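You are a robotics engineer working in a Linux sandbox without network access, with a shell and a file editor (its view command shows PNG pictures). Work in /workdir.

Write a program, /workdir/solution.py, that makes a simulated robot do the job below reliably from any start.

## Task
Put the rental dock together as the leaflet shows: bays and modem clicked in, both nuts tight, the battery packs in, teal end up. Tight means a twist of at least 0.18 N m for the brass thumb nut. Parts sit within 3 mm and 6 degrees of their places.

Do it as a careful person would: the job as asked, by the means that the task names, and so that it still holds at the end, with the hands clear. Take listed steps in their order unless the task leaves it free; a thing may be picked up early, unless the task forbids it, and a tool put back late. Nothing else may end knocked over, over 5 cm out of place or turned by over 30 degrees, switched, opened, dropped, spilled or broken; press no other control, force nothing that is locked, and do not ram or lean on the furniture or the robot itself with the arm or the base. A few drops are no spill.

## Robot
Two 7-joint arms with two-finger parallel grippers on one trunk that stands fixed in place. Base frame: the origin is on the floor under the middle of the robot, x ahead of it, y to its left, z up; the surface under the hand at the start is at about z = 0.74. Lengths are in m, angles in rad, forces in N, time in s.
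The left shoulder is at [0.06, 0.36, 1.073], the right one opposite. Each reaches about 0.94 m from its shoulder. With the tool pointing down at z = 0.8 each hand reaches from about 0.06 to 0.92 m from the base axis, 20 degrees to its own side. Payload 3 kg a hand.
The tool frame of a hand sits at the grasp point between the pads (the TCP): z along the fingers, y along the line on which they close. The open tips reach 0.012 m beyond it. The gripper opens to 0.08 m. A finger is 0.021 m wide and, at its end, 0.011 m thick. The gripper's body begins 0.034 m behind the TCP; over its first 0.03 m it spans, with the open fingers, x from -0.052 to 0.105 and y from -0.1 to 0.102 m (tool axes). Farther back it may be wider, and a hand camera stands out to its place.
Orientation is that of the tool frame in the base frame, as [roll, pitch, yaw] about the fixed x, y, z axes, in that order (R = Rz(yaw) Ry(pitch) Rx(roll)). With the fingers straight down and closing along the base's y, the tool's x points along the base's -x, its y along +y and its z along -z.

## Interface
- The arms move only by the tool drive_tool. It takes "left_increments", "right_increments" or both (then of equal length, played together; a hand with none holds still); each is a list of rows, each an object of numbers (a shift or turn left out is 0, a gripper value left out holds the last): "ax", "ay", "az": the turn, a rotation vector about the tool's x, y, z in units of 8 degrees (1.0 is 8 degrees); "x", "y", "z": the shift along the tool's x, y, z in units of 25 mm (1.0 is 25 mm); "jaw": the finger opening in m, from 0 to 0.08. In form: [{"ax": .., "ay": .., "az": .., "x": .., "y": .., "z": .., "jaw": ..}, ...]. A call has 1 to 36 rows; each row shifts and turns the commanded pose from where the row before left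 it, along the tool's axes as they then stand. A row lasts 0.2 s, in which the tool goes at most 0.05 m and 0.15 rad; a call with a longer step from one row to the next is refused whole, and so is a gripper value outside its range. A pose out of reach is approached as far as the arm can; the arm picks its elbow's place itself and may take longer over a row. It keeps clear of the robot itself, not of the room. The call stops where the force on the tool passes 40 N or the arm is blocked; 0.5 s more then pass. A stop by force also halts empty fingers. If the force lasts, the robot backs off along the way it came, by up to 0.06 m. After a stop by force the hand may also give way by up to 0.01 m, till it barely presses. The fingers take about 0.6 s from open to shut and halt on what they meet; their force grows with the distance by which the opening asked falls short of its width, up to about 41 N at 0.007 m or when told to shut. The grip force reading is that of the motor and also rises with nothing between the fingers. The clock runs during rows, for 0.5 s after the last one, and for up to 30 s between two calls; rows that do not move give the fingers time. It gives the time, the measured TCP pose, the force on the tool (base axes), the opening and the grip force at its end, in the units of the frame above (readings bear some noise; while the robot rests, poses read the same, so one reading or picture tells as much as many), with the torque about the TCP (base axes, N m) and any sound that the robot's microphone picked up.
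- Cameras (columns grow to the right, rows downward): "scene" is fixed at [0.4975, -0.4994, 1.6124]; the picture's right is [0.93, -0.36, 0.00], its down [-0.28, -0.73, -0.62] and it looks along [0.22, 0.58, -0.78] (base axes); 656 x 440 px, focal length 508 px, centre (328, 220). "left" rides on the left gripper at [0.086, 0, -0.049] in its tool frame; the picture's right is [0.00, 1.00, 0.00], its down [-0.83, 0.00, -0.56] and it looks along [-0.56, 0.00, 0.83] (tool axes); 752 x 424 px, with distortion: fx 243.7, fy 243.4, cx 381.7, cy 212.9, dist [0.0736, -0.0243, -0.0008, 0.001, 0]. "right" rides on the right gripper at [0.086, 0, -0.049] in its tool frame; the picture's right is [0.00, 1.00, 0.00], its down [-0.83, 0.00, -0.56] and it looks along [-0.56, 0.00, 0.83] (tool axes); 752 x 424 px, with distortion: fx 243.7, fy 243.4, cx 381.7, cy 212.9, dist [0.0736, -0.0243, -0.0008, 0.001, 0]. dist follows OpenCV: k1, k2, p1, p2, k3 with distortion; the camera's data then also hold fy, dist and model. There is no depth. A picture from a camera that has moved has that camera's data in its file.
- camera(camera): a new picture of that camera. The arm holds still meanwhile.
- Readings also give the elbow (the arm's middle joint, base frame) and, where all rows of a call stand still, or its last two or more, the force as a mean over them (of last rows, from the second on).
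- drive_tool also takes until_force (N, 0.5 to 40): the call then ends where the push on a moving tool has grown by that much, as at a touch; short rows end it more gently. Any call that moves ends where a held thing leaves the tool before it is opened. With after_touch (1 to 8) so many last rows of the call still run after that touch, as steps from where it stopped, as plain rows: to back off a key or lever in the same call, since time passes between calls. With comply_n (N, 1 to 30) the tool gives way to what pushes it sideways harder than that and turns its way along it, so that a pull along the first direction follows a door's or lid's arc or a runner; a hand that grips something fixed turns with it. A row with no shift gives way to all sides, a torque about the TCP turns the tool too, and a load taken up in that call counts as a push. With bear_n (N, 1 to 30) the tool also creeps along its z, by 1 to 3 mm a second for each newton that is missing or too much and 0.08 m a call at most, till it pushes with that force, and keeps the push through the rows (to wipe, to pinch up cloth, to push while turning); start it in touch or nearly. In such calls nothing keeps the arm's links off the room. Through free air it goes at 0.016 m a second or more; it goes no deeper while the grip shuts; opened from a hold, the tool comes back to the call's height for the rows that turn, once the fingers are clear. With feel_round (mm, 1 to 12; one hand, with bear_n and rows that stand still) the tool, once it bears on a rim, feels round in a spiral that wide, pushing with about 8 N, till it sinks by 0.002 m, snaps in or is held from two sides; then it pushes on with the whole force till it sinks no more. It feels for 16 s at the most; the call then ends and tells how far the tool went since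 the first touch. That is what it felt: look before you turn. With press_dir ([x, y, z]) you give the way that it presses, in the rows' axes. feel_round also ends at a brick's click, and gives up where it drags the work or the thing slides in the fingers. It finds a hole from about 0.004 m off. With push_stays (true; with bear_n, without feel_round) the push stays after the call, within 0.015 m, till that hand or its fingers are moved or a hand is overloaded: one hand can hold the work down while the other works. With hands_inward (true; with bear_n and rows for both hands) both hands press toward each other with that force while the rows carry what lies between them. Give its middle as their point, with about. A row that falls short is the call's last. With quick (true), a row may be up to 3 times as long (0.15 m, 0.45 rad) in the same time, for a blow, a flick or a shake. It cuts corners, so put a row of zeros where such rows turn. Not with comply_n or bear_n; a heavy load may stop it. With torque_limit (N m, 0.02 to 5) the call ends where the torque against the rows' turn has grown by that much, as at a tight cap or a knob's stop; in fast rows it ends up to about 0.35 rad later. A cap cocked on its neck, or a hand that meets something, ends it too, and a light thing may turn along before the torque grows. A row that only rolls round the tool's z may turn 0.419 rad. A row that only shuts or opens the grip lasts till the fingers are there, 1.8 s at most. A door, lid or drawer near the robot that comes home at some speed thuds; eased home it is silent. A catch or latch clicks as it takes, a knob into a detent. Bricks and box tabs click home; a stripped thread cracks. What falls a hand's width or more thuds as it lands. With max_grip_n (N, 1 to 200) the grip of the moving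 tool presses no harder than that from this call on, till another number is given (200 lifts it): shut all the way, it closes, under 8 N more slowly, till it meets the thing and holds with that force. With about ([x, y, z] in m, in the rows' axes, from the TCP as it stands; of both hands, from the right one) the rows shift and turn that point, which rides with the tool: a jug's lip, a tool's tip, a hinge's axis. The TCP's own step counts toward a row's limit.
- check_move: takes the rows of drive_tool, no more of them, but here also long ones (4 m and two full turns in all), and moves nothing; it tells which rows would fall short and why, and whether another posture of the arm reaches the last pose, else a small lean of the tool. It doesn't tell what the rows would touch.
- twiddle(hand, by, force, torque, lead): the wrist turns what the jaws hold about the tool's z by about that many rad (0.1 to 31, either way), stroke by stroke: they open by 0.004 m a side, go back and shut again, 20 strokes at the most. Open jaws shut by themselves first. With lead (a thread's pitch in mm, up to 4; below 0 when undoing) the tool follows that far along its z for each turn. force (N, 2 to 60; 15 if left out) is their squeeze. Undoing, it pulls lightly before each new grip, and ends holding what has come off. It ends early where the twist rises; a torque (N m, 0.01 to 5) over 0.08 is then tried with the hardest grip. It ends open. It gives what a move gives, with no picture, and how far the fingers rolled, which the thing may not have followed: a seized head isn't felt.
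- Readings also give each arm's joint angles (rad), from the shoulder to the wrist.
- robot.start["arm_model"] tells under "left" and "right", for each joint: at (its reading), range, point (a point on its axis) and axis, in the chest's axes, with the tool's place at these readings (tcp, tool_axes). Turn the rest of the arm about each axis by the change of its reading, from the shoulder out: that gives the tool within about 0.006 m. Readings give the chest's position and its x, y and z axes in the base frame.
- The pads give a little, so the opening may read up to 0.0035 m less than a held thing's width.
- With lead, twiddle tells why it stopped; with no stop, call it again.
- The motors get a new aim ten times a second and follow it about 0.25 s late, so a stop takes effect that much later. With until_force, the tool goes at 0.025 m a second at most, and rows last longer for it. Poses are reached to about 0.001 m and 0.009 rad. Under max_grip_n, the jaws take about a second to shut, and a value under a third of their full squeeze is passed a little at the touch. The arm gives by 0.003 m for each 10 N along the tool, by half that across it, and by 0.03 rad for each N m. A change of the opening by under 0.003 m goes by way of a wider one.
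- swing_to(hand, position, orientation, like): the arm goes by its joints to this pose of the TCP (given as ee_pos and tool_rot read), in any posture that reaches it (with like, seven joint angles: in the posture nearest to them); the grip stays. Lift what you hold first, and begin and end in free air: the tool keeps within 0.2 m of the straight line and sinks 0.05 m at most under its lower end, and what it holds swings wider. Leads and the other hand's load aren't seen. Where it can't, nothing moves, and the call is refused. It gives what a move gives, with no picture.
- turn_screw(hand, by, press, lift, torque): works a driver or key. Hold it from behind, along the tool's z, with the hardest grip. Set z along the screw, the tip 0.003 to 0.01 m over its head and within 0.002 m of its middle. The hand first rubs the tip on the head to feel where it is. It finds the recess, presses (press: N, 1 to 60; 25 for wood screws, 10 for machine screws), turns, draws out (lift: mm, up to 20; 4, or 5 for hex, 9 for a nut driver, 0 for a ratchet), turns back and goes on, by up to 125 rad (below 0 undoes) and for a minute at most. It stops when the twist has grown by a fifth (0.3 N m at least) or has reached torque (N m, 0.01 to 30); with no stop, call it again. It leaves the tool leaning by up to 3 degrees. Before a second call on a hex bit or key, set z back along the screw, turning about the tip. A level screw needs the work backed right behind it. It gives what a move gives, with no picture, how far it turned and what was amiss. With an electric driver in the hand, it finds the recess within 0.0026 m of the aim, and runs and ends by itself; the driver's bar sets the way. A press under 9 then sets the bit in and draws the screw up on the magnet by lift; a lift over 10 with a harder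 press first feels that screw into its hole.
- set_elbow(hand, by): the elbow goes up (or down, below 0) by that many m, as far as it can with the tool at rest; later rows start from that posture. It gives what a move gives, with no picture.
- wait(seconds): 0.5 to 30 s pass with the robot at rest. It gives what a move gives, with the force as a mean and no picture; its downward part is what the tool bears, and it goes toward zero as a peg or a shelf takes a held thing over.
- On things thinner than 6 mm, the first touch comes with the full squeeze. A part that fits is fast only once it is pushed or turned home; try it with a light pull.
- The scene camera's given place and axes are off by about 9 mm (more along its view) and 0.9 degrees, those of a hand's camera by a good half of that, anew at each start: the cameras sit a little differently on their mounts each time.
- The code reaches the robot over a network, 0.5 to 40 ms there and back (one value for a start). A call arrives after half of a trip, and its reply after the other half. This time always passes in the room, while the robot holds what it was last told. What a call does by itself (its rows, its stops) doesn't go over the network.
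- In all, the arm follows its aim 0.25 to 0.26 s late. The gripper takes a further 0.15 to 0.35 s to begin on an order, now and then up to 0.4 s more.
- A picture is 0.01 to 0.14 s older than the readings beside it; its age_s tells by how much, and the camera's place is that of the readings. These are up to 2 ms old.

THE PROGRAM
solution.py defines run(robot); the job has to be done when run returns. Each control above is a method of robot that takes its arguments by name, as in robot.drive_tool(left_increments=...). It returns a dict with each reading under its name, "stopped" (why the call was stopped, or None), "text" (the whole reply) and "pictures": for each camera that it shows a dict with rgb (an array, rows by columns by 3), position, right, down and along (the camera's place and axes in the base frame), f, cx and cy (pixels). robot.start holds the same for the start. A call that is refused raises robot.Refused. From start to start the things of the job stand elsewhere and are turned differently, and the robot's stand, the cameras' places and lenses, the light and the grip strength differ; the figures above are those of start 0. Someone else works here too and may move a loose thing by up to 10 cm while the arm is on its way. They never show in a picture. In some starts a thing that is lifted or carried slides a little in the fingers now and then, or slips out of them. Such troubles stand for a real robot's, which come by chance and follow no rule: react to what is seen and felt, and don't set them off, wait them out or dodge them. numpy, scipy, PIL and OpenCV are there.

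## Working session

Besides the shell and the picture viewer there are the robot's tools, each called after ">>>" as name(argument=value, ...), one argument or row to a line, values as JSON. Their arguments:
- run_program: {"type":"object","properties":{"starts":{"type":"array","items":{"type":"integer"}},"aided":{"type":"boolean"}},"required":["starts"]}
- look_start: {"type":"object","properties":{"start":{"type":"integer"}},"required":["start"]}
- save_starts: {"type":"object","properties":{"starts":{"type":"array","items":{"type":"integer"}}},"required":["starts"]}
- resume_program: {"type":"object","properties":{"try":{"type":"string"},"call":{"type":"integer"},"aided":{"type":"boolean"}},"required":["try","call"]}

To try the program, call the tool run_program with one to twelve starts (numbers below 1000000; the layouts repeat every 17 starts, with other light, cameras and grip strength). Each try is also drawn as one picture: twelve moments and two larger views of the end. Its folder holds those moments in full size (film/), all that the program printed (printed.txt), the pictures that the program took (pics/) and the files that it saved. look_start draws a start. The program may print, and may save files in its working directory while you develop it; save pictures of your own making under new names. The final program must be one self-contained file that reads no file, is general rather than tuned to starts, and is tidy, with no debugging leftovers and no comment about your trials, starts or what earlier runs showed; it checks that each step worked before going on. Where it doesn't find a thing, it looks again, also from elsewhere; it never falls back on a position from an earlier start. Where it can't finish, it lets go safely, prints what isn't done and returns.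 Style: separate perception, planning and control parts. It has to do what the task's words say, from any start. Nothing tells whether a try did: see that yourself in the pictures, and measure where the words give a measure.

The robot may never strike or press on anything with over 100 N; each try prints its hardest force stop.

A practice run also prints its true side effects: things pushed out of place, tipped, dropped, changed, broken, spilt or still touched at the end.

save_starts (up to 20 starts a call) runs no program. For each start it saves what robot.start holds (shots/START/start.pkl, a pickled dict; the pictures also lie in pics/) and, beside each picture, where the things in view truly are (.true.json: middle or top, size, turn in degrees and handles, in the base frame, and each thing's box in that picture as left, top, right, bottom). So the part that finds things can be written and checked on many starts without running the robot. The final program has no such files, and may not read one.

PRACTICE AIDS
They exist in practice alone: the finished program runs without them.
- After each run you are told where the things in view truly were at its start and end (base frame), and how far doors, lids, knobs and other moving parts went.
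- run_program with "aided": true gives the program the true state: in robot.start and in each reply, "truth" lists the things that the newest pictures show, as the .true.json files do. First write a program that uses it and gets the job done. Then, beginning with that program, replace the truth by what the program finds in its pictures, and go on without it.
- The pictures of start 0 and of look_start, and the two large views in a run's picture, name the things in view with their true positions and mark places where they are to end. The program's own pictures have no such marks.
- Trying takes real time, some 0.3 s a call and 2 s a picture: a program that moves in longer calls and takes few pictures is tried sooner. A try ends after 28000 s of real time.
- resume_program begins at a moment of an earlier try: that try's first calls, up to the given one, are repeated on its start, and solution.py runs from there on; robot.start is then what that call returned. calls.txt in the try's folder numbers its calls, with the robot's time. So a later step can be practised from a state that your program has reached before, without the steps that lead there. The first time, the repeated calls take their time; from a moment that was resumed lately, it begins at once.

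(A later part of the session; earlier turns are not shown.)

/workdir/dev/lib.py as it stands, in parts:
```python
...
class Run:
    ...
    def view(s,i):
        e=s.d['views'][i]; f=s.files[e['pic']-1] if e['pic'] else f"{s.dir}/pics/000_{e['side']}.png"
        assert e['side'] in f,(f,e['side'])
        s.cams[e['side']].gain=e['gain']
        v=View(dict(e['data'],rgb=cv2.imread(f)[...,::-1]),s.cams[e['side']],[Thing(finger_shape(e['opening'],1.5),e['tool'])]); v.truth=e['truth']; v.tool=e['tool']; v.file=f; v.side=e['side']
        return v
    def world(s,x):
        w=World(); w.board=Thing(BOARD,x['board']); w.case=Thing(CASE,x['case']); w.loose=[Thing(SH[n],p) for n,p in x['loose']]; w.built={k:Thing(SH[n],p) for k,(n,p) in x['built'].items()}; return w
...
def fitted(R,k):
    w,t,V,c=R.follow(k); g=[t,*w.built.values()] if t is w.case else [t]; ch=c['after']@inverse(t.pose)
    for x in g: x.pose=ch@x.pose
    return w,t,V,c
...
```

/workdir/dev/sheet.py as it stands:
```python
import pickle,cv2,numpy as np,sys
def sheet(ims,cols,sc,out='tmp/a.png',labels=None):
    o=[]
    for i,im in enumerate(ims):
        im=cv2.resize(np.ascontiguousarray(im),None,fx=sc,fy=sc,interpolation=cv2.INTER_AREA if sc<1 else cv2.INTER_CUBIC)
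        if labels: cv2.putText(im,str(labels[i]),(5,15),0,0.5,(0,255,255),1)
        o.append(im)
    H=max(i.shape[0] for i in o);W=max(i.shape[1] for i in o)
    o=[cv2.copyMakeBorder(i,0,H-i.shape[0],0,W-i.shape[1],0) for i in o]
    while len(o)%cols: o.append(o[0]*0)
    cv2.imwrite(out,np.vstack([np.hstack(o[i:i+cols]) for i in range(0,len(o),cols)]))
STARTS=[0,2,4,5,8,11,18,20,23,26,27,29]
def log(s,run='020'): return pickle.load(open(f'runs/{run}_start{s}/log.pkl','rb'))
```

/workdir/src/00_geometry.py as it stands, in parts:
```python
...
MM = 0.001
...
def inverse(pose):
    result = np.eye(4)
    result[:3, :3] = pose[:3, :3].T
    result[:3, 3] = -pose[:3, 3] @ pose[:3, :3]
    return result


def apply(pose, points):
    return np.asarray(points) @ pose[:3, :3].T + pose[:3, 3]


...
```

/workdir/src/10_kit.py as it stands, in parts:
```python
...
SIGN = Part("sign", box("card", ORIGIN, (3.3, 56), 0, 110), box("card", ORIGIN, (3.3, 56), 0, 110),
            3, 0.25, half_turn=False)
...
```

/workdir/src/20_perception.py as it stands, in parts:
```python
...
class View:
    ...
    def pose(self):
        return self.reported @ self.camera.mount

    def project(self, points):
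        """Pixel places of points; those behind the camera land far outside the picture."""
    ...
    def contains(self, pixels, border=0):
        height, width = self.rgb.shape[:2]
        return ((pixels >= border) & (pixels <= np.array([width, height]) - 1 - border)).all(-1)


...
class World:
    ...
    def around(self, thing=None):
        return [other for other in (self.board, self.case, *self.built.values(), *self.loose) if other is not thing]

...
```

```bash
cd /workdir && cat dev/lib.py dev/raw.py dev/show.py dev/f1.py dev/p1.py; ls runs; du -sh runs; df -h /workdir | tail -1
```

```text
import glob,pickle,sys,time,os
for f in sorted(glob.glob('/workdir/src/[0-4]*.py')): exec(compile(open(f).read(),f,'exec'))
sys.path.insert(0,'/workdir/dev')
from sheet import sheet,STARTS,log
np.set_printoptions(suppress=True,linewidth=200,precision=2)
def toolpose(r,h):
    T=shift(r[h+'_ee_pos']); T[:3,:3]=Rotation.from_euler('xyz',r[h+'_tool_rot']).as_matrix(); return T
def mkview(e,cams):
    h=e[1]; v=View(e[2]['pictures'][h],cams[h],[Thing(finger_shape(e[3][h+'_width'],1.5),toolpose(e[3],h))]); v.hand=h; v.name=e[0]; v.truth=e[2].get('truth'); v.tool=toolpose(e[3],h); return v
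def vec(T): return np.r_[T[:3,3]*1e3,np.degrees(Rotation.from_matrix(T[:3,:3]).as_rotvec())]
def overlay(v,things,others=(),sc=2,crop=None,match=True):
    im=cv2.resize((255*(np.clip(v.rgb,0,255)/255)**0.8).astype(np.uint8)[...,::-1],None,fx=sc,fy=sc,interpolation=cv2.INTER_CUBIC)
    allp=[]
    for t in things:
        l=outline(t,v,[o for o in list(things)+list(others) if o is not t]); o,f=find_edges(v,l,2); allp+=list(l.pixels)
        for p,ok in zip(l.pixels,f&(abs(o)<1)): cv2.circle(im,tuple(int(x) for x in np.round(((p+0.5)*sc-0.5)*4)),5,(0,255,0) if ok else (0,0,255),-1,cv2.LINE_AA,2)
    if crop:
        if not allp: allp=[v.project(things[0].middle)]
        c=(np.min(allp,0)+np.max(allp,0))/2*sc; im=cv2.getRectSubPix(im,crop,(round(c[0])+.5,round(c[1])+.5))
    return im[::-1,::-1]
def tru(T,name): return [t for t in T if name in t['name']]
from scipy.spatial import cKDTree
def edge_points(shape,pose,eye):
    edges=shape.edges
    to_eye = unit(apply(inverse(pose), eye) - edges.point)
    corner = edges.first + edges.second
    a,b = dot(edges.first, to_eye) > 0, dot(edges.second, to_eye) > 0
    across = unit(np.cross(edges.along, to_eye)); across[dot(across, corner) < 0] *= -1
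    return apply(pose, edges.point + edges.radius[:, None] * np.where((a&b)[:,None], unit(corner), across))
def measure(mk,P,groups,free,pspread=(1,1,1,1,1,1),vsig=None,iters=5,reach=2,sig=1.0,verbose=True):
    """groups: list of (thing, views, others). per-group pose, optional per-view pose, shared shape params"""
    P=dict(P); P0=dict(P); keys=list(free); K=len(keys)
    for it in range(iters):
        S=mk(P); Sd=[mk({**P,k:P[k]+1e-4}) for k in keys]; sg=[1]*K
        for i,k in enumerate(keys):
            if len(Sd[i].edges.point)!=len(S.edges.point): Sd[i]=mk({**P,k:P[k]-1e-4}); sg[i]=-1
        H=np.eye(K)/sig**2; g=-np.array([P[k]-P0[k] for k in keys])/sig**2; back=[]; allr=[]
        for thing,views,others in groups:
            thing.shape=S; n=6+(6*len(views) if vsig is not None else 0); A=[];B=[];r=[]
            for j,v in enumerate(views):
                l=outline(thing,v,others); o,f=find_edges(v,l,reach)
                if not f.any(): continue
                pts,px,nn,o=l.points[f],l.pixels[f],l.normals[f],o[f]; eye=v.pose[:3,3]; nn=nn/dot(nn,nn)[:,None]
                E=edge_points(S,thing.pose,eye); idx=cKDTree(E).query(pts)[1]
                G=np.stack([dot(v.project(pts+1e-5*a)-px,nn)/1e-5 for a in (X,Y,Z)],-1)
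                A.append(np.stack([dot(G,edge_points(s,thing.pose,eye)[idx]-E[idx])/1e-4*q for s,q in zip(Sd,sg)],-1) if K else np.zeros((len(o),0)))
                b=np.zeros((len(o),n)); b[:,:3]=G*1e-3; b[:,3:6]=np.cross(pts-thing.middle,G)*np.pi/180
                if vsig is not None:
                    R=v.pose[:3,:3]; b[:,6+6*j:9+6*j]=-G@R*1e-3; b[:,9+6*j:12+6*j]=-np.cross(pts-eye,G)@R*np.pi/180
                B.append(b); r.append(o)
            if not r: back.append(None); continue
            A=np.vstack(A);B=np.vstack(B);r=np.concatenate(r); w=1/(1+(r/(0.45*reach))**2)**2; allr.append(r)
            pri=np.r_[np.array(pspread,float)**-2,np.tile(np.array(vsig,float)**-2,len(views)) if vsig is not None else []]
            x0=np.r_[np.zeros(6),np.concatenate([getattr(v,'dev',np.zeros(6)) for v in views]) if vsig is not None else []]
            C=np.linalg.inv(B.T@(B*w[:,None])+np.diag(pri)); AB=A.T@(B*w[:,None]); gb=B.T@(w*r)-pri*x0
            H+=A.T@(A*w[:,None])-AB@C@AB.T; g+=A.T@(w*r)-AB@C@gb; back.append((C,AB,gb))
        d=np.linalg.solve(H,g) if K else np.zeros(0)
        for k,x in zip(keys,d): P[k]+=x
        sc=np.array([1e-3]*3+[np.pi/180]*3)
        for (thing,views,others),bk in zip(groups,back):
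            if bk is None: continue
            C,AB,gb=bk; x=C@(gb-AB.T@d); m=shift(thing.middle)
            thing.pose=m@nudge(x[:6]*sc)@inverse(m)@thing.pose
            if vsig is not None:
                for j,v in enumerate(views):
                    v.dev=getattr(v,'dev',np.zeros(6))+x[6+6*j:12+6*j]; v.reported=v.reported@nudge(x[6+6*j:12+6*j]*sc)
        r=np.concatenate(allr)
        if verbose: print(it,len(r),'median',np.median(abs(r)).round(3),'<1px',(abs(r)<1).mean().round(3))
    if verbose: print({k:round(float(P[k]),2) for k in keys})
    for g_ in groups: g_[0].shape=mk(P)
    return P
def dataset(starts=STARTS,run='020'):
    M=pickle.load(open('/workdir/tmp/mounts.pkl','rb')); D={}
    for s in starts:
        L=log(s,run); cams={h:Camera() for h in ('left','right')}
        for h in cams: cams[h].mount=M[s][h]
        V=[mkview(e,cams) for e in L[1:] if e[1]!='scene']
        T=L[0][2]['truth']; c=tru(T,'case')[0]['centre']
        D[s]=dict(V=V,cams=cams,T=T,true=shift([c[0],c[1],0.748]),L=L)
    return D
def bundle(mk,P,groups,free,pspread=(1,1,1,1,1,1),vsig=(.2,.2,.2,.03,.03,.03),isig=(3,3,3,3,.02),iters=5,reach=2,sig=1.0,verbose=True):
    """like measure but with per camera mount + intrinsics"""
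    P=dict(P); P0=dict(P); keys=list(free); K=len(keys); sc=np.array([1e-3]*3+[np.pi/180]*3)
    for it in range(iters):
        S=mk(P); Sd=[mk({**P,k:P[k]+1e-4}) for k in keys]; sg=[1]*K
        for i,k in enumerate(keys):
            if len(Sd[i].edges.point)!=len(S.edges.point): Sd[i]=mk({**P,k:P[k]-1e-4}); sg[i]=-1
        H=np.eye(K)/sig**2; g=-np.array([P[k]-P0[k] for k in keys])/sig**2; back=[]; allr=[]
        for thing,views,others in groups:
            cams=list(dict.fromkeys(v.camera for v in views))
            thing.shape=S; n=6+6*len(views)+11*len(cams); A=[];B=[];r=[]; c0=6+6*len(views)
            for j,v in enumerate(views):
                l=outline(thing,v,others); o,f=find_edges(v,l,reach)
                if not f.any(): continue
                pts,px,nn,o=l.points[f],l.pixels[f],l.normals[f],o[f]; eye=v.pose[:3,3]; nn=nn/dot(nn,nn)[:,None]
                E=edge_points(S,thing.pose,eye); idx=cKDTree(E).query(pts)[1]
                G=np.stack([dot(v.project(pts+1e-5*a)-px,nn)/1e-5 for a in (X,Y,Z)],-1)
                A.append(np.stack([dot(G,edge_points(s,thing.pose,eye)[idx]-E[idx])/1e-4*q for s,q in zip(Sd,sg)],-1) if K else np.zeros((len(o),0)))
                b=np.zeros((len(o),n)); b[:,:3]=G*1e-3; b[:,3:6]=np.cross(pts-thing.middle,G)*np.pi/180
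                R=v.pose[:3,:3]; b[:,6+6*j:9+6*j]=-G@R*1e-3; b[:,9+6*j:12+6*j]=-np.cross(pts-eye,G)@R*np.pi/180
                k=c0+11*cams.index(v.camera); b[:,k:k+6]=b[:,6+6*j:12+6*j]
                u=(px-v.centre)/v.focal
                b[:,k+6]=dot(u,nn); b[:,k+7]=u[:,1]*nn[:,1]*0.01; b[:,k+8:k+10]=nn; b[:,k+10]=dot(u,nn)*dot(u,u)*v.focal[0]
                B.append(b); r.append(o)
            A=np.vstack(A);B=np.vstack(B);r=np.concatenate(r); w=1/(1+(r/(0.45*reach))**2)**2; allr.append(r)
            pri=np.r_[np.array(pspread,float)**-2,np.tile(np.array(vsig,float)**-2,len(views)),np.tile(np.r_[[10]*3,[1]*3,isig]**-2.,len(cams))]
            x0=np.r_[np.zeros(6),np.concatenate([getattr(v,'dev',np.zeros(6)) for v in views]),np.concatenate([np.r_[np.zeros(6),getattr(c,'dev',np.zeros(5))] for c in cams])]
            C=np.linalg.inv(B.T@(B*w[:,None])+np.diag(pri)); AB=A.T@(B*w[:,None]); gb=B.T@(w*r)-pri*x0
            H+=A.T@(A*w[:,None])-AB@C@AB.T; g+=A.T@(w*r)-AB@C@gb; back.append((C,AB,gb,cams,c0))
        d=np.linalg.solve(H,g) if K else np.zeros(0)
        for k,x in zip(keys,d): P[k]+=x
        for (thing,views,others),bk in zip(groups,back):
            C,AB,gb,cams,c0=bk; x=C@(gb-AB.T@d); m=shift(thing.middle)
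            thing.pose=m@nudge(x[:6]*sc)@inverse(m)@thing.pose
            for j,v in enumerate(views):
                v.dev=getattr(v,'dev',np.zeros(6))+x[6+6*j:12+6*j]; v.reported=v.reported@nudge(x[6+6*j:12+6*j]*sc)
                y=x[c0+11*cams.index(v.camera):][6:11]; v.focal=v.focal+y[0]+[0,0.01*y[1]]; v.centre=v.centre+y[2:4]; v.distortion=v.distortion+[y[4],0,0,0,0]
            for j,c in enumerate(cams):
                y=x[c0+11*j:][:11]; c.mount=c.mount@nudge(y[:6]*sc); c.dev=getattr(c,'dev',np.zeros(5))+y[6:]
        r=np.concatenate(allr)
        if verbose and it in(0,iters-1): print(it,len(r),'median',np.median(abs(r)).round(3),'<1px',(abs(r)<1).mean().round(3))
    if verbose: print({k:round(float(P[k]),2) for k in keys})
    for g_ in groups: g_[0].shape=mk(P)
    return P
def truth_things(d,S):
    out={}
    off=d.get('off',np.zeros(3))
    for t in d['T']:
        k=[k for k in ('case','cover','bay','plug','nut','sign','pack') if k in t['name']]
        if not k: continue
        k={'plug':'modem'}.get(k[0],k[0]); sh=S[k]
        c=np.array(t['centre'],float); 
        th=Thing(sh,shift([c[0],c[1],t['foot_top_z'][0]]+off)@turn(Z*np.radians(t['yaw']+90))); th.tilt=t['tilt']
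        out.setdefault(k,[]).append(th)
    out['board']=[Thing(S['board'],d['true']@shift(off))]
    return out
def shapes(): return {k:globals()[k.upper()] for k in ('case','cover','bay','modem','nut','sign','pack','board')}
def scenes(D,S):
    for d in D.values():
        case=Thing(S['case'],d['true'].copy()); refine(case,d['V'],[],np.array([.002,.002,.002,1e-4,1e-4,.01]),(2,2))
        d['off']=(case.pose-d['true'])[:3,3]*[1,1,0]; d['th']=truth_things(d,S); d['all']=sum(d['th'].values(),[])
def near(d,t,dist=0.33): return [v for v in d['V'] if np.linalg.norm(v.pose[:3,3]-t.middle)<dist and v.contains(v.project(t.middle),10)]
import json
NAMES={'case':CASE,'cover':COVER,'bay':BAY,'plug':MODEM,'nut':NUT,'sign':SIGN,'pack':PACK}
def true_world(s):
    th={}
    for c in ['scene','left','right']:
        for t in json.load(open(f'/workdir/shots/{s%17}/pics/000_{c}.true.json'))['things']: th[(t['name'],tuple(t['centre']))]=t
    w=World()
    for t in th.values():
        k=t['name'].split()[-1]
        if k not in NAMES: continue
        part=NAMES[k]; c=t['centre']; z=t['foot_top_z'][0]
        x=Thing(part,shift([c[0],c[1],z if part is not COVER else 0.758])@turn(Z*np.radians(t['yaw']+90)))
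        if part is NUT and t['tilt']>10:
            x.pose=shift(c)@turn(Z*np.radians(t['yaw']+90))@turn(Y*np.radians(t['tilt']))@shift(-part.middle)
        if part is CASE: w.case=x; w.board=Thing(BOARD,x.pose)
        else: w.loose.append(x)
    return w
SH={'case':CASE,'cover':COVER,'bay':BAY,'modem':MODEM,'nut':NUT,'sign':SIGN,'pack':PACK,'board':BOARD}
class Run:
    def __init__(s,name):
        s.dir=f'/workdir/runs/{name}'; s.d=pickle.load(open(s.dir+'/dev.pkl','rb'))
        s.files=[f for f in sorted(glob.glob(s.dir+'/pics/*.png'),key=lambda f:int(os.path.basename(f).split('_')[0])) if not os.path.basename(f).startswith('000')]
        s.cams={h:Camera() for h in SHOULDERS}
        for h in s.cams: s.cams[h].mount=s.d['mounts'][h]
    def view(s,i):
        e=s.d['views'][i]; f=s.files[e['pic']-1] if e['pic'] else f"{s.dir}/pics/000_{e['side']}.png"
        assert e['side'] in f,(f,e['side'])
        s.cams[e['side']].gain=e['gain']
        v=View(dict(e['data'],rgb=cv2.imread(f)[...,::-1]),s.cams[e['side']],[Thing(finger_shape(e['opening'],1.5),e['tool'])]); v.truth=e['truth']; v.tool=e['tool']; v.file=f; v.side=e['side']
        return v
    def world(s,x):
        w=World(); w.board=Thing(BOARD,x['board']); w.case=Thing(CASE,x['case']); w.loose=[Thing(SH[n],p) for n,p in x['loose']]; w.built={k:Thing(SH[n],p) for k,(n,p) in x['built'].items()}; return w
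    def follow(s,k):
        c=s.d['follows'][k]; w=s.world(c['world']); return w,(w.around()[c['index']] if 'index' in c else None),[s.view(i) for i in c['views']],c

def fitted(R,k):
    w,t,V,c=R.follow(k); g=[t,*w.built.values()] if t is w.case else [t]; ch=c['after']@inverse(t.pose)
    for x in g: x.pose=ch@x.pose
    return w,t,V,c
def edge_stats(groups,reach=3,minn=30):
    st={}
    for t,V,O in groups:
        e=t.shape.edges
        for v in V:
            l=outline(t,v,O)
            if not len(l.points): continue
            o,f=find_edges(v,l,reach); eye=v.pose[:3,3]; idx=cKDTree(edge_points(t.shape,t.pose,eye)).query(l.points)[1]
            _,faces=edge_aspect(e,apply(inverse(t.pose),eye)); mm=o*np.linalg.norm(l.normals,axis=1)*np.linalg.norm(l.points-eye,axis=1)/v.focal[0]*1e3
            for i,oo,ff,m in zip(idx,o,f,mm):
                c=t.shape.corners[i]*1e3; s=e.solid[i]; a=abs(e.along[i]).argmax(); d=e.first[i]+e.second[i]
                if t.shape.rounds[s]: key=(MATERIALS[t.shape.materials[s]],'r%.1f'%((t.shape.highs-t.shape.lows)[s,0]*500),'side' if a==2 else 'z%.1f'%c[2],int(faces[i]))
                else: key=(MATERIALS[t.shape.materials[s]],'xyz'[a],' '.join('%s%.1f%s'%('xyz'[b],abs(c[b]),'+' if d[b]*c[b]>0 else '-') for b in range(3) if b!=a),int(faces[i]))
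                st.setdefault(key,[]).append((ff,ff and abs(oo)<1.2,m))
    for k in sorted(st):
        a=np.array(st[k],float)
        if len(a)>=minn: print(*k,'n',len(a),'found %.2f ok %.2f'%(a[:,0].mean(),a[:,1].mean()),'off',np.percentile(a[a[:,0]>0,2],[25,50,75]) if a[:,0].any() else '')
# raw.py RUN k [k..] : raw crops + overlays for follow k
exec(open('dev/lib.py').read())
ims=[];lab=[]; sc=float(os.environ.get('SC',3)); W,H=map(int,os.environ.get('WH','780,620').split(','))
for a in sys.argv[1:]:
    if '_' in a: R=Run(a); continue
    w,t,V,c=R.follow(int(a))
    g=[t,*w.built.values()] if t is w.case else [t]
    ch=c['after']@inverse(t.pose)
    for x in g: x.pose=ch@x.pose
    ims.append(overlay(V[-1],g,[o for o in w.around() if o not in g],sc,(W,H))); lab.append(a)
sheet(ims,max(1,1600//W),1,labels=lab)
# show.py RUN k k k ... : overlays of follow results
exec(open('dev/lib.py').read())
ims=[];lab=[]; sc=float(os.environ.get('SC',1.5)); W,H=map(int,os.environ.get('WH','520,440').split(','))
for a in sys.argv[1:]:
    if '_' in a: R=Run(a); continue
    w,t,V,c=R.follow(int(a))
    g=[t,*w.built.values()] if t is w.case else [t]
    ch=c['after']@inverse(t.pose)
    for x in g: x.pose=ch@x.pose
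    ims.append(overlay(V[-1],g,[o for o in w.around() if o not in g],sc,(W,H))); lab.append(a)
sheet(ims,max(1,1600//W),1,labels=lab)
# f1.py RUN [filter]: redo follows offline with errors vs truth
exec(open('dev/lib.py').read())
R=Run(sys.argv[1]); ks=[int(a) for a in sys.argv[2:]]
def err(t,T):
    nm={'modem':'plug'}.get(t.shape.name,t.shape.name); c=[x for x in T if x['name'].endswith(nm)]
    if not c: return ''
    x=min(c,key=lambda x:np.linalg.norm(np.array(x['centre'])-t.middle))
    return 'err %s tilt %.1f/%s'%(((t.middle-x['centre'])*1e3).round(1),np.degrees(tilt(t.pose)),x['tilt'])
for k,c in enumerate(R.d['follows']):
    if 'index' not in c or (ks and k not in ks): continue
    w,t,V,c=R.follow(k); sp=c['spread']
    if c['frame'] is None and sp[3]<0.01: sp=RESTING
    t0=time.time(); ok=w.follow(t,V,sp,c['frame']); dt=time.time()-t0
    g=[t,*w.built.values()] if t is w.case else [t]
    print(k,t.shape.name,'held' if c['frame'] is not None else '',ok,'%.2f'%share(g,V,[o for o in w.around() if o not in g]),err(t,V[-1].truth),'%.1fs'%dt)
exec(open('dev/lib.py').read())
for s in [int(a) for a in sys.argv[1:]]:
    w=true_world(s); side='left'; line=''
    for step in STEPS[:7]:
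        for k in range(3):
            t0=time.time()
            r=next(plans(w,step,{h:0.1*(h!=side) for h in SHOULDERS}),None)
            if r is None: line+=' | %s NONE'%step.name; break
            t,direct=r; side=t.side
            pk,pl=t.thing.pose@t.grasp.closing,t.goal@t.grasp.holding
            line+='|%s %s w%.0f l%.1f/%.1f'%(step.name[:3] if direct else 'RELAY(%.2f %.2f)'%tuple(t.goal[:2,3]),side[0],t.grasp.width*1e3,lean(pk),lean(pl))+(' SKEW' if t.grasp.closing is not t.grasp.holding and not np.allclose(t.grasp.closing,t.grasp.holding) else '')
            if time.time()-t0>3: line+=' %.0fs'%(time.time()-t0)
            t.thing.pose=t.goal
            if direct:
                w.loose.remove(t.thing); w.built[step.name]=t.thing
                if step.part is NUT: line+=' '+str([(a[0],len(b),round(float(lean(b[0])),1)) for a,b in strokes(Terrain.of(w,t.thing),t.goal,0.034)[:2]])
                break
    print(s,line)
002_start1
003_start0
004_start0
005_start0
006_start0
007_start0
008_start0
009_start0
010_start0
011_start0
012_start0
013_start0
014_start0
015_start0
016_start0
017_start0
018_start0
018_start1
018_start10
018_start11
018_start2
018_start3
018_start4
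018_start5
018_start6
018_start7
018_start8
018_start9
019_start3
020_start0
020_start11
020_start18
020_start2
020_start20
020_start23
020_start26
020_start27
020_start29
020_start4
020_start5
020_start8
021_start1
022_start9
023_start1
023_start10
023_start3
023_start7
024_start7
025_start7
1012M	runs
/dev/vda        252G  2.5G   79G   4% /
```

```bash
cd /workdir && for r in 023_start1 023_start7 023_start10; do echo "#### $r"; python dev/brief.py $r | cut -c1-140; done | head -120
```

```text
#### 023_start1
83 88 calib True err(0.7 -0.3 0.1) y0 tilt0.1/0 (0.80 0.78)
83 88 stock#0 15 views 108s missing []
83 88 case (0.651 -0.040 0.783) 0.78 err(0.7 -0.3 0.1) y0 tilt0.1/0
83 88 cover (0.801 -0.127 0.771) 0.84 err(1.0 -0.5 -0.3) y-0 tilt4.7/5
116 162 inspect (0.5 -0.2)
147 204 inspect (0.1 -0.5)
179 244 inspect (1.0 -0.1)
208 282 inspect (1.8 -2.0)
244 335 inspect (1.5 -0.6)
265 369 follow#49 nut held ok 0.77/91 d (1.2 -0.2 -0.5) (0.1 0.2 -0.0) err(3.3 -0.3 0.5) y0 tilt0.1/1
268 372 follow#51 nut held ok 0.78/90 d (0.3 0.0 0.4) (0.1 0.2 0.0) err(3.5 -0.9 0.8) y0 tilt0.2/1
274 377 FEEL [0.0019, 0.0006, -0.0115]', 'stopped in row 2 (left hand): it sank and bears again, or is held from two sides; the commanded po
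279 385 inspect (1.7 8.2)
327 553 twist 0.37
331 557 inspect (0.4 -1.0)
354 579 follow#63 nut held ok 0.87/83 d (0.4 0.3 0.5) (0.0 -0.0 -0.0) err(1.6 2.6 1.6) y0 tilt0.4/1
360 584 FEEL [0.0015, 0.003, -0.0115]', 'stopped in row 2 (left hand): it sank and bears again, or is held from two sides; the commanded pos
365 594 inspect (1.4 8.9)
450 815 twist 0.38
454 818 inspect (0.3 -0.3)
470 840 follow#72 sign held ok 0.44/120 d (-0.7 0.3 -1.6) (0.2 -1.7 -0.1) err(0.2 -0.4 -1.1) y1 tilt1.8/0
486 861 inspect (2.0 -0.2)
520 907 inspect (2.7 0.0)
526 914 follow#88 pack ok 0.49/121 d (0.3 0.3 0.0) (-0.0 0.0 -1.1) err(1.2 -0.0 0.5) y-1 tilt0.1/0
532 920 follow#89 pack ok 0.50/240 d (-0.2 -0.2 -0.0) (0.0 -0.0 1.0) err(1.0 -0.2 0.5) y-0 tilt0.1/0
559 956 inspect (1.0 -0.3)
593 1004 inspect (2.4 -0.8)
594 1009 end real 1026
#### 023_start7
85 91 calib True err(0.8 -0.2 0.2) y0 tilt0.0/0 (0.79 0.77)
85 91 stock#0 15 views 108s missing []
120 166 inspect (0.1 0.0)
151 208 inspect (0.3 -0.2)
190 254 inspect (0.9 -0.1)
225 301 inspect (1.8 -1.6)
259 336 FEEL [0.0007, -0.001, -0.0023]']
264 360 follow#44 case ok 0.45/730 d (0.6 -0.2 -0.0) (0.0 -0.0 0.9) err(0.7 -0.2 0.2) y0 tilt0.0/0
264 360 inspect (0.8 -0.6)
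299 402 inspect (0.3 6.9)
349 577 twist 0.35
353 581 inspect (0.5 -0.4)
387 621 inspect (0.2 7.3)
458 828 twist 0.43
462 832 inspect (0.5 -0.7)
482 855 follow#72 sign held ok 0.43/119 d (0.7 -0.0 -1.6) (-0.0 -2.4 -0.0) err(1.6 0.6 -0.1) y0 tilt2.4/0
500 880 follow#78 sign held ok 0.97/104 d (-4.3 0.1 -0.5) (-0.1 -3.6 -0.3) err(-0.4 0.2 -0.8) y-0 tilt3.7/4
500 880 inspect (8.1 -0.7)
534 926 inspect (2.5 0.2)
564 964 FEEL [-0.003, -0.0033, -0.0006]']
569 988 inspect (3.2 -1.4)
605 1037 inspect (1.4 -0.5)
606 1043 end real 1052
#### 023_start10
89 94 calib True err(-0.5 -0.2 -0.1) y0 tilt0.0/0 (0.79 0.80)
89 94 stock#0 15 views 104s missing []
123 166 inspect (0.4 -0.1)
162 217 inspect (0.1 -0.1)
195 262 inspect (0.3 -0.1)
200 269 follow#29 cover ok 0.50/34 d (1.0 -0.5 0.0) (0.0 0.0 0.1) err(0.6 -0.7 0.1) y0 tilt0.0/0
231 308 inspect (2.2 -1.5)
263 347 inspect (0.3 0.0)
293 382 FEEL [0.0007, 0.0004, -0.0103]', 'stopped in row 2 (left hand): it sank and bears again, or is held from two sides; the commanded po
298 390 inspect (1.1 8.3)
348 564 twist 0.52
352 568 inspect (0.2 -0.7)
371 587 follow#61 nut held ok 0.65/80 d (4.0 -0.7 -1.4) (1.7 6.9 -0.0) err(5.5 -1.7 -1.8) y0 tilt6.9/0
374 594 follow#62 nut held ok 0.74/57 d (0.3 1.1 -0.0) (0.1 0.5 -0.0) err(-0.9 -4.0 -1.5) y0 tilt0.6/7
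377 596 follow#64 nut held ok 0.72/80 d (-0.1 -0.4 -0.3) (-0.0 -0.2 -0.0) err(-1.3 -4.3 -1.1) y0 tilt0.3/7
383 602 FEEL [-0.0009, -0.0018, -0.0085]', 'stopped in row 2 (left hand): it sank and bears again, or is held from two sides; the commanded 
389 612 follow#67 nut held ok 0.70/125 d (0.5 0.5 -0.9) (-0.6 -0.9 -0.0) err(-1.3 -3.0 -0.6) y0 tilt0.5/0
389 612 inspect (2.6 6.3)
448 751 REFUSED drive_tool row 2 steps farther than a row can; nothing moved
450 755 hunt None
482 788 stock#70 7 views 0s missing []
511 870 REFUSED drive_tool row 2 steps farther than a row can; nothing moved
513 873 hunt None
544 905 stock#73 7 views 0s missing []
559 923 twist 0.38
563 927 inspect (0.2 0.1)
570 941 follow#77 sign ok 0.45/97 d (0.3 0.5 -0.0) (0.0 -0.0 0.1) err(0.0 0.4 0.3) y0 tilt0.0/0
574 946 follow#79 sign ok 0.43/193 d (0.2 -0.3 -0.0) (0.0 -0.0 0.5) err(0.3 0.1 0.3) y1 tilt0.0/0
582 956 follow#80 sign held ok 0.42/118 d (0.5 0.1 -0.4) (0.0 -2.2 -0.1) err(-0.7 -0.3 -0.9) y1 tilt2.0/0
602 981 inspect (7.8 -0.9)
638 1031 inspect (1.2 -0.0)
656 1052 follow#99 pack held ok 0.71/106 d (-4.8 1.1 1.4) (0.8 1.9 -0.1) err(-5.6 1.2 1.7) y-1 tilt1.9/0
659 1061 follow#100 pack held ok 0.76/92 d (-4.2 0.1 -2.0) (-0.1 0.2 0.1) err(1.2 -0.9 -0.3) y-1 tilt0.3/2
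671 1072 FEEL [-0.0037, 0.0003, -0.0007]']
676 1098 inspect (3.1 -1.5)
708 1142 inspect (1.2 -0.0)
709 1149 end real 1135
```

```bash
cd /workdir && SC=2 WH=520,600 python dev/raw.py 023_start10 77 79 80 023_start7 72 75 78
```

```text
(no output)
```

View /workdir/tmp/a.png

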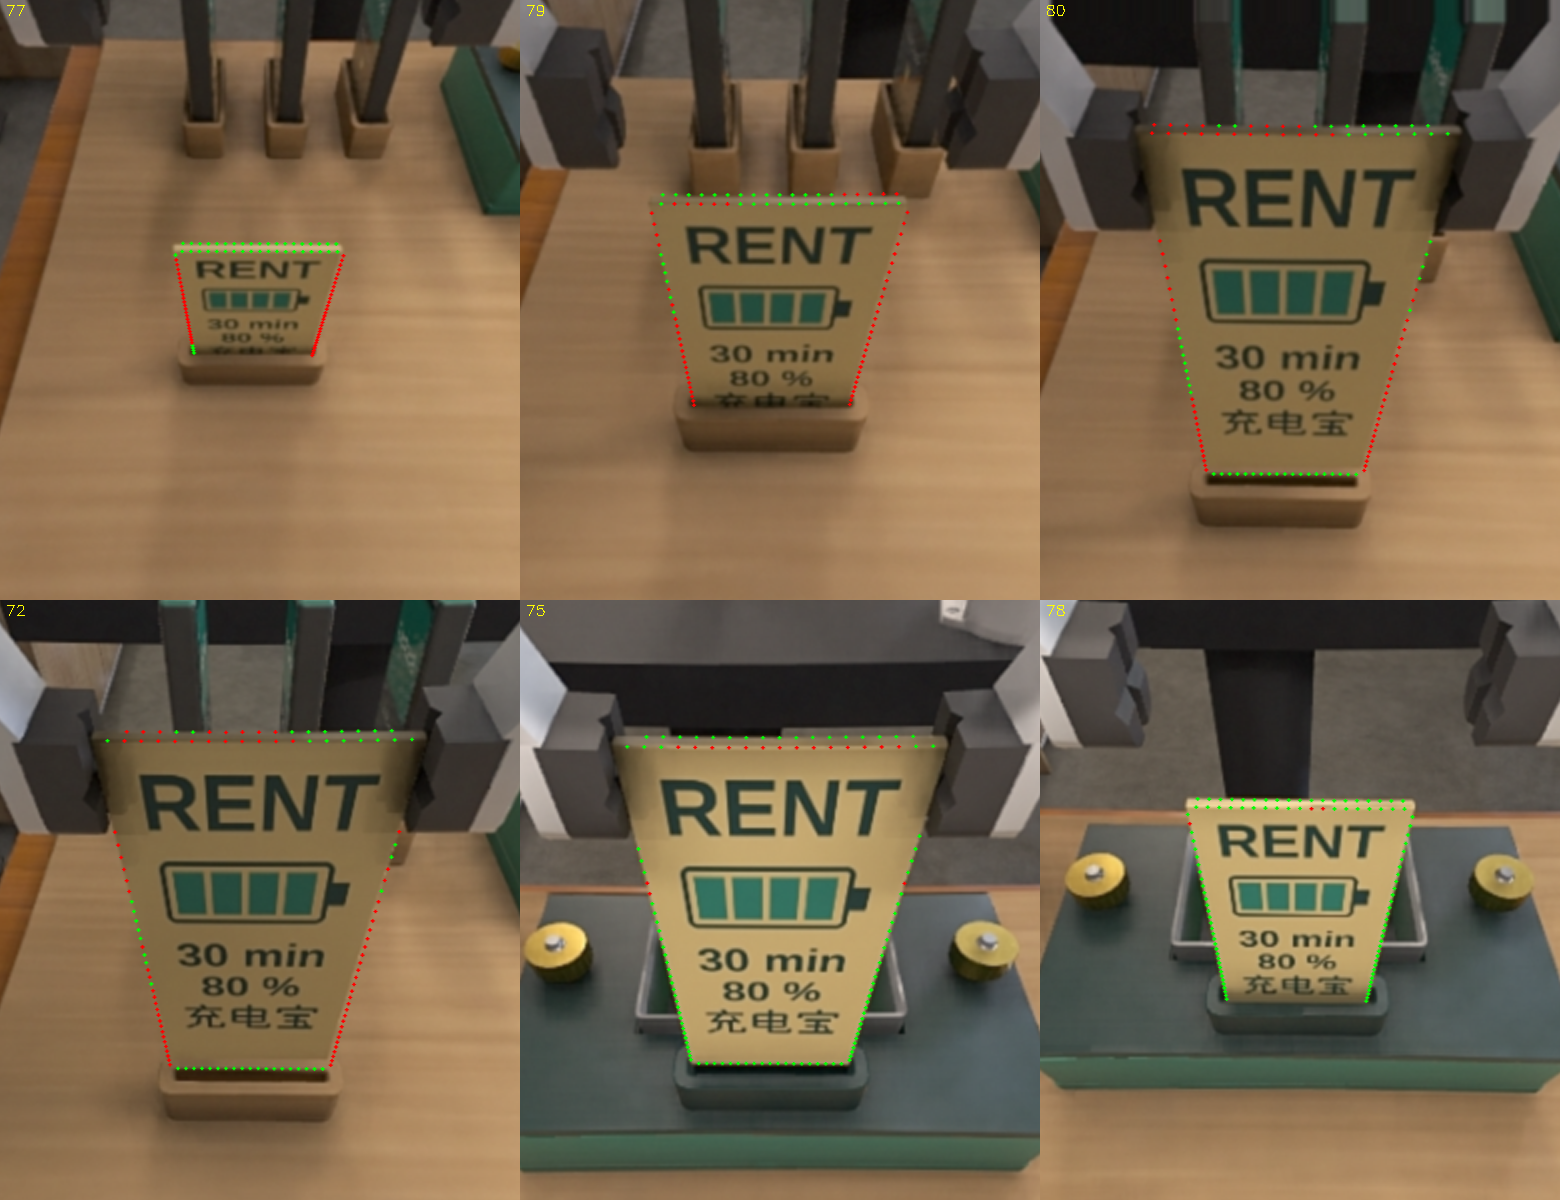

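```bash
cd /workdir && cat > dev/e20.py <<'E'
exec(open('dev/lib.py').read())
def face(v,t,side):
    yy,zz=np.meshgrid(np.arange(-32,32,0.2),np.arange(114,-4,-0.2))
    P=apply(t.pose,np.dstack([yy*0+1.6*side,yy*side,zz])*MM)
    return cv2.remap(v.rgb,v.project(P).astype(np.float32),None,cv2.INTER_CUBIC).clip(0,255).astype(np.uint8)[...,::-1].copy()
ims=[]
for run,k in (('023_start10',79),('023_start7',75),('023_start7',78)):
    R=Run(run); w,t,V,c=fitted(R,k); v=V[-1]; side=np.sign(apply(inverse(t.pose),v.pose[:3,3])[0]); im=face(v,t,side); print(side)
    for z in range(0,111,10): cv2.line(im,(0,int((114-z)*5)),(10,int((114-z)*5)),(0,0,255)); cv2.putText(im,str(z),(0,int((114-z)*5)-2),0,0.35,(0,0,255))
    for y in range(-30,31,10): cv2.line(im,((y+32)*5,0),((y+32)*5,10),(0,0,255))
    ims.append(im)
    if k==75:
        a=face(v,t,side)[...,::-1].astype(float)
        row=a[int((114-69)*5)]; col=a[:,int((32-5)*5)]
        print('row',[(round(-32+i*0.2,1),int(row[i,0])) for i in np.flatnonzero(np.diff(row[:,0]>110))])
        print('col',[(round(114-i*0.2,1),int(col[i,0])) for i in np.flatnonzero(np.diff(col[:,0]>110))])
        print(a[int((114-69)*5),135],a[int((114-80)*5),135],a[int((114-69)*5),262])
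R=Run('023_start10'); w,t,V,c=fitted(R,77)
for i in range(1,16):
    v=R.view(i); e=apply(inverse(t.pose),v.pose[:3,3])
    if e[0]<-0.03 and np.linalg.norm(e)<0.5 and v.contains(v.project(t.middle),20): ims.append(face(v,t,-1)); print(i,e)
sheet(ims[:5],5,1)
E
python dev/e20.py
```

```text
1.0
1.0
row [(np.float64(-28.8), 110), (np.float64(-20.2), 125), (np.float64(-0.6), 110), (np.float64(15.0), 116), (np.float64(16.8), 107), (np.float64(28.0), 134)]
col [(np.float64(111.4), 103), (np.float64(104.6), 137), (np.float64(102.6), 71), (np.float64(100.0), 126), (np.float64(98.0), 90), (np.float64(95.2), 149), (np.float64(93.4), 86), (np.float64(86.0), 122), (np.float64(84.8), 70), (np.float64(83.2), 118), (np.float64(70.8), 105), (np.float64(69.2), 126), (np.float64(67.8), 101), (np.float64(47.0), 122), (np.float64(44.8), 102), (np.float64(40.8), 115), (np.float64(38.4), 102), (np.float64(31.6), 119), (np.float64(23.8), 108), (np.float64(0.0), 112)]
[103.  93.  57.] [35. 95. 77.] [184. 151.  89.]
1.0
1 [-0.25  0.08  0.38]
4 [-0.29  0.26  0.21]
6 [-0.16  0.37  0.22]
13 [-0.29  0.27  0.21]
14 [-0.22  0.17  0.25]
```

View /workdir/tmp/a.png

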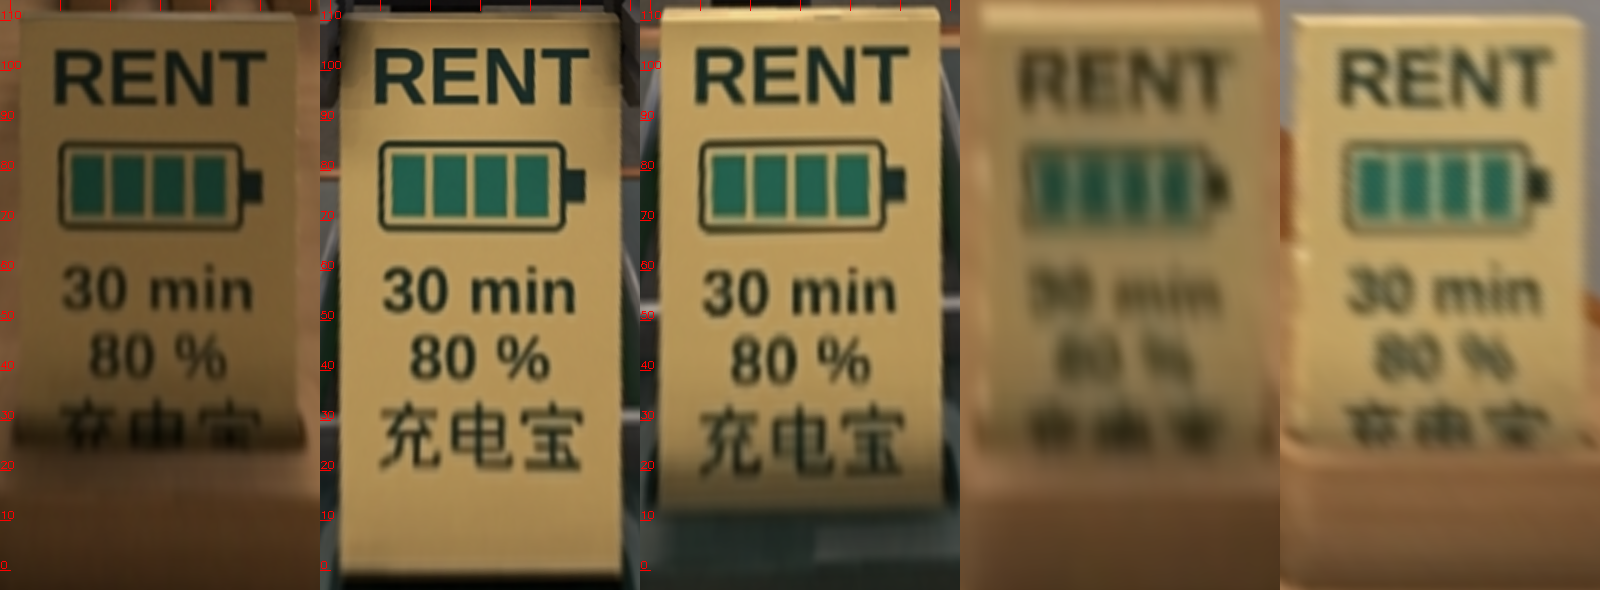

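```bash
cd /workdir && cp -r src tmp/src_v5 && cat > dev/e21.py <<'E'
exec(open('dev/lib.py').read())
for run in ('023_start1','023_start7','023_start10'):
    R=Run(run)
    for k,c in enumerate(R.d['follows']):
        if 'index' not in c: continue
        w=R.world(c['world'])
        if w.around()[c['index']].shape is not SIGN: continue
        w,t,V,c=fitted(R,k); v=V[-1]; s=np.sign(apply(inverse(t.pose),v.pose[:3,3])[0])
        def col(P): 
            px=v.project(apply(t.pose,np.array(P)*MM)).round().astype(int); return np.mean(v.rgb[px[:,1].clip(0,423),px[:,0].clip(0,751)],0)
        a=col([(1.6*s,y,z) for y in(-23,23) for z in (45,55,64)]); b=col([(1.6*s,y*s,77) for y in (-14,-6,2,10)])
        print(run,k,a.round(),np.log(a[1:]/a[:2]).round(2),b.round())
E
python dev/e21.py
```

```text
023_start1 70 [125.  99.  58.] [-0.24 -0.54] [30. 63. 48.]
023_start1 71 [125. 100.  58.] [-0.23 -0.55] [28. 66. 52.]
023_start1 72 [124.  99.  57.] [-0.23 -0.56] [27. 63. 49.]
023_start1 73 [190. 152.  88.] [-0.22 -0.55] [38. 95. 74.]
023_start1 75 [187. 150.  86.] [-0.23 -0.55] [37. 94. 74.]
023_start1 78 [189. 152.  87.] [-0.22 -0.55] [39. 96. 75.]
023_start7 70 [112.  89.  52.] [-0.23 -0.54] [26. 57. 45.]
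023_start7 71 [113.  90.  52.] [-0.23 -0.55] [25. 59. 46.]
023_start7 72 [111.  87.  50.] [-0.24 -0.55] [24. 56. 44.]
023_start7 73 [182. 147.  87.] [-0.21 -0.52] [36. 94. 75.]
023_start7 75 [182. 149.  89.] [-0.2  -0.52] [35. 93. 75.]
023_start7 78 [183. 151.  90.] [-0.2  -0.51] [36. 97. 78.]
023_start10 77 [114.  87.  49.] [-0.27 -0.59] [24. 54. 41.]
023_start10 79 [115.  88.  49.] [-0.26 -0.59] [22. 56. 43.]
023_start10 80 [116.  90.  51.] [-0.25 -0.57] [22. 55. 43.]
023_start10 81 [169. 135.  79.] [-0.23 -0.54] [31. 85. 68.]
023_start10 83 [167. 133.  77.] [-0.22 -0.54] [31. 85. 67.]
023_start10 86 [179. 143.  84.] [-0.23 -0.54] [31. 86. 68.]
```

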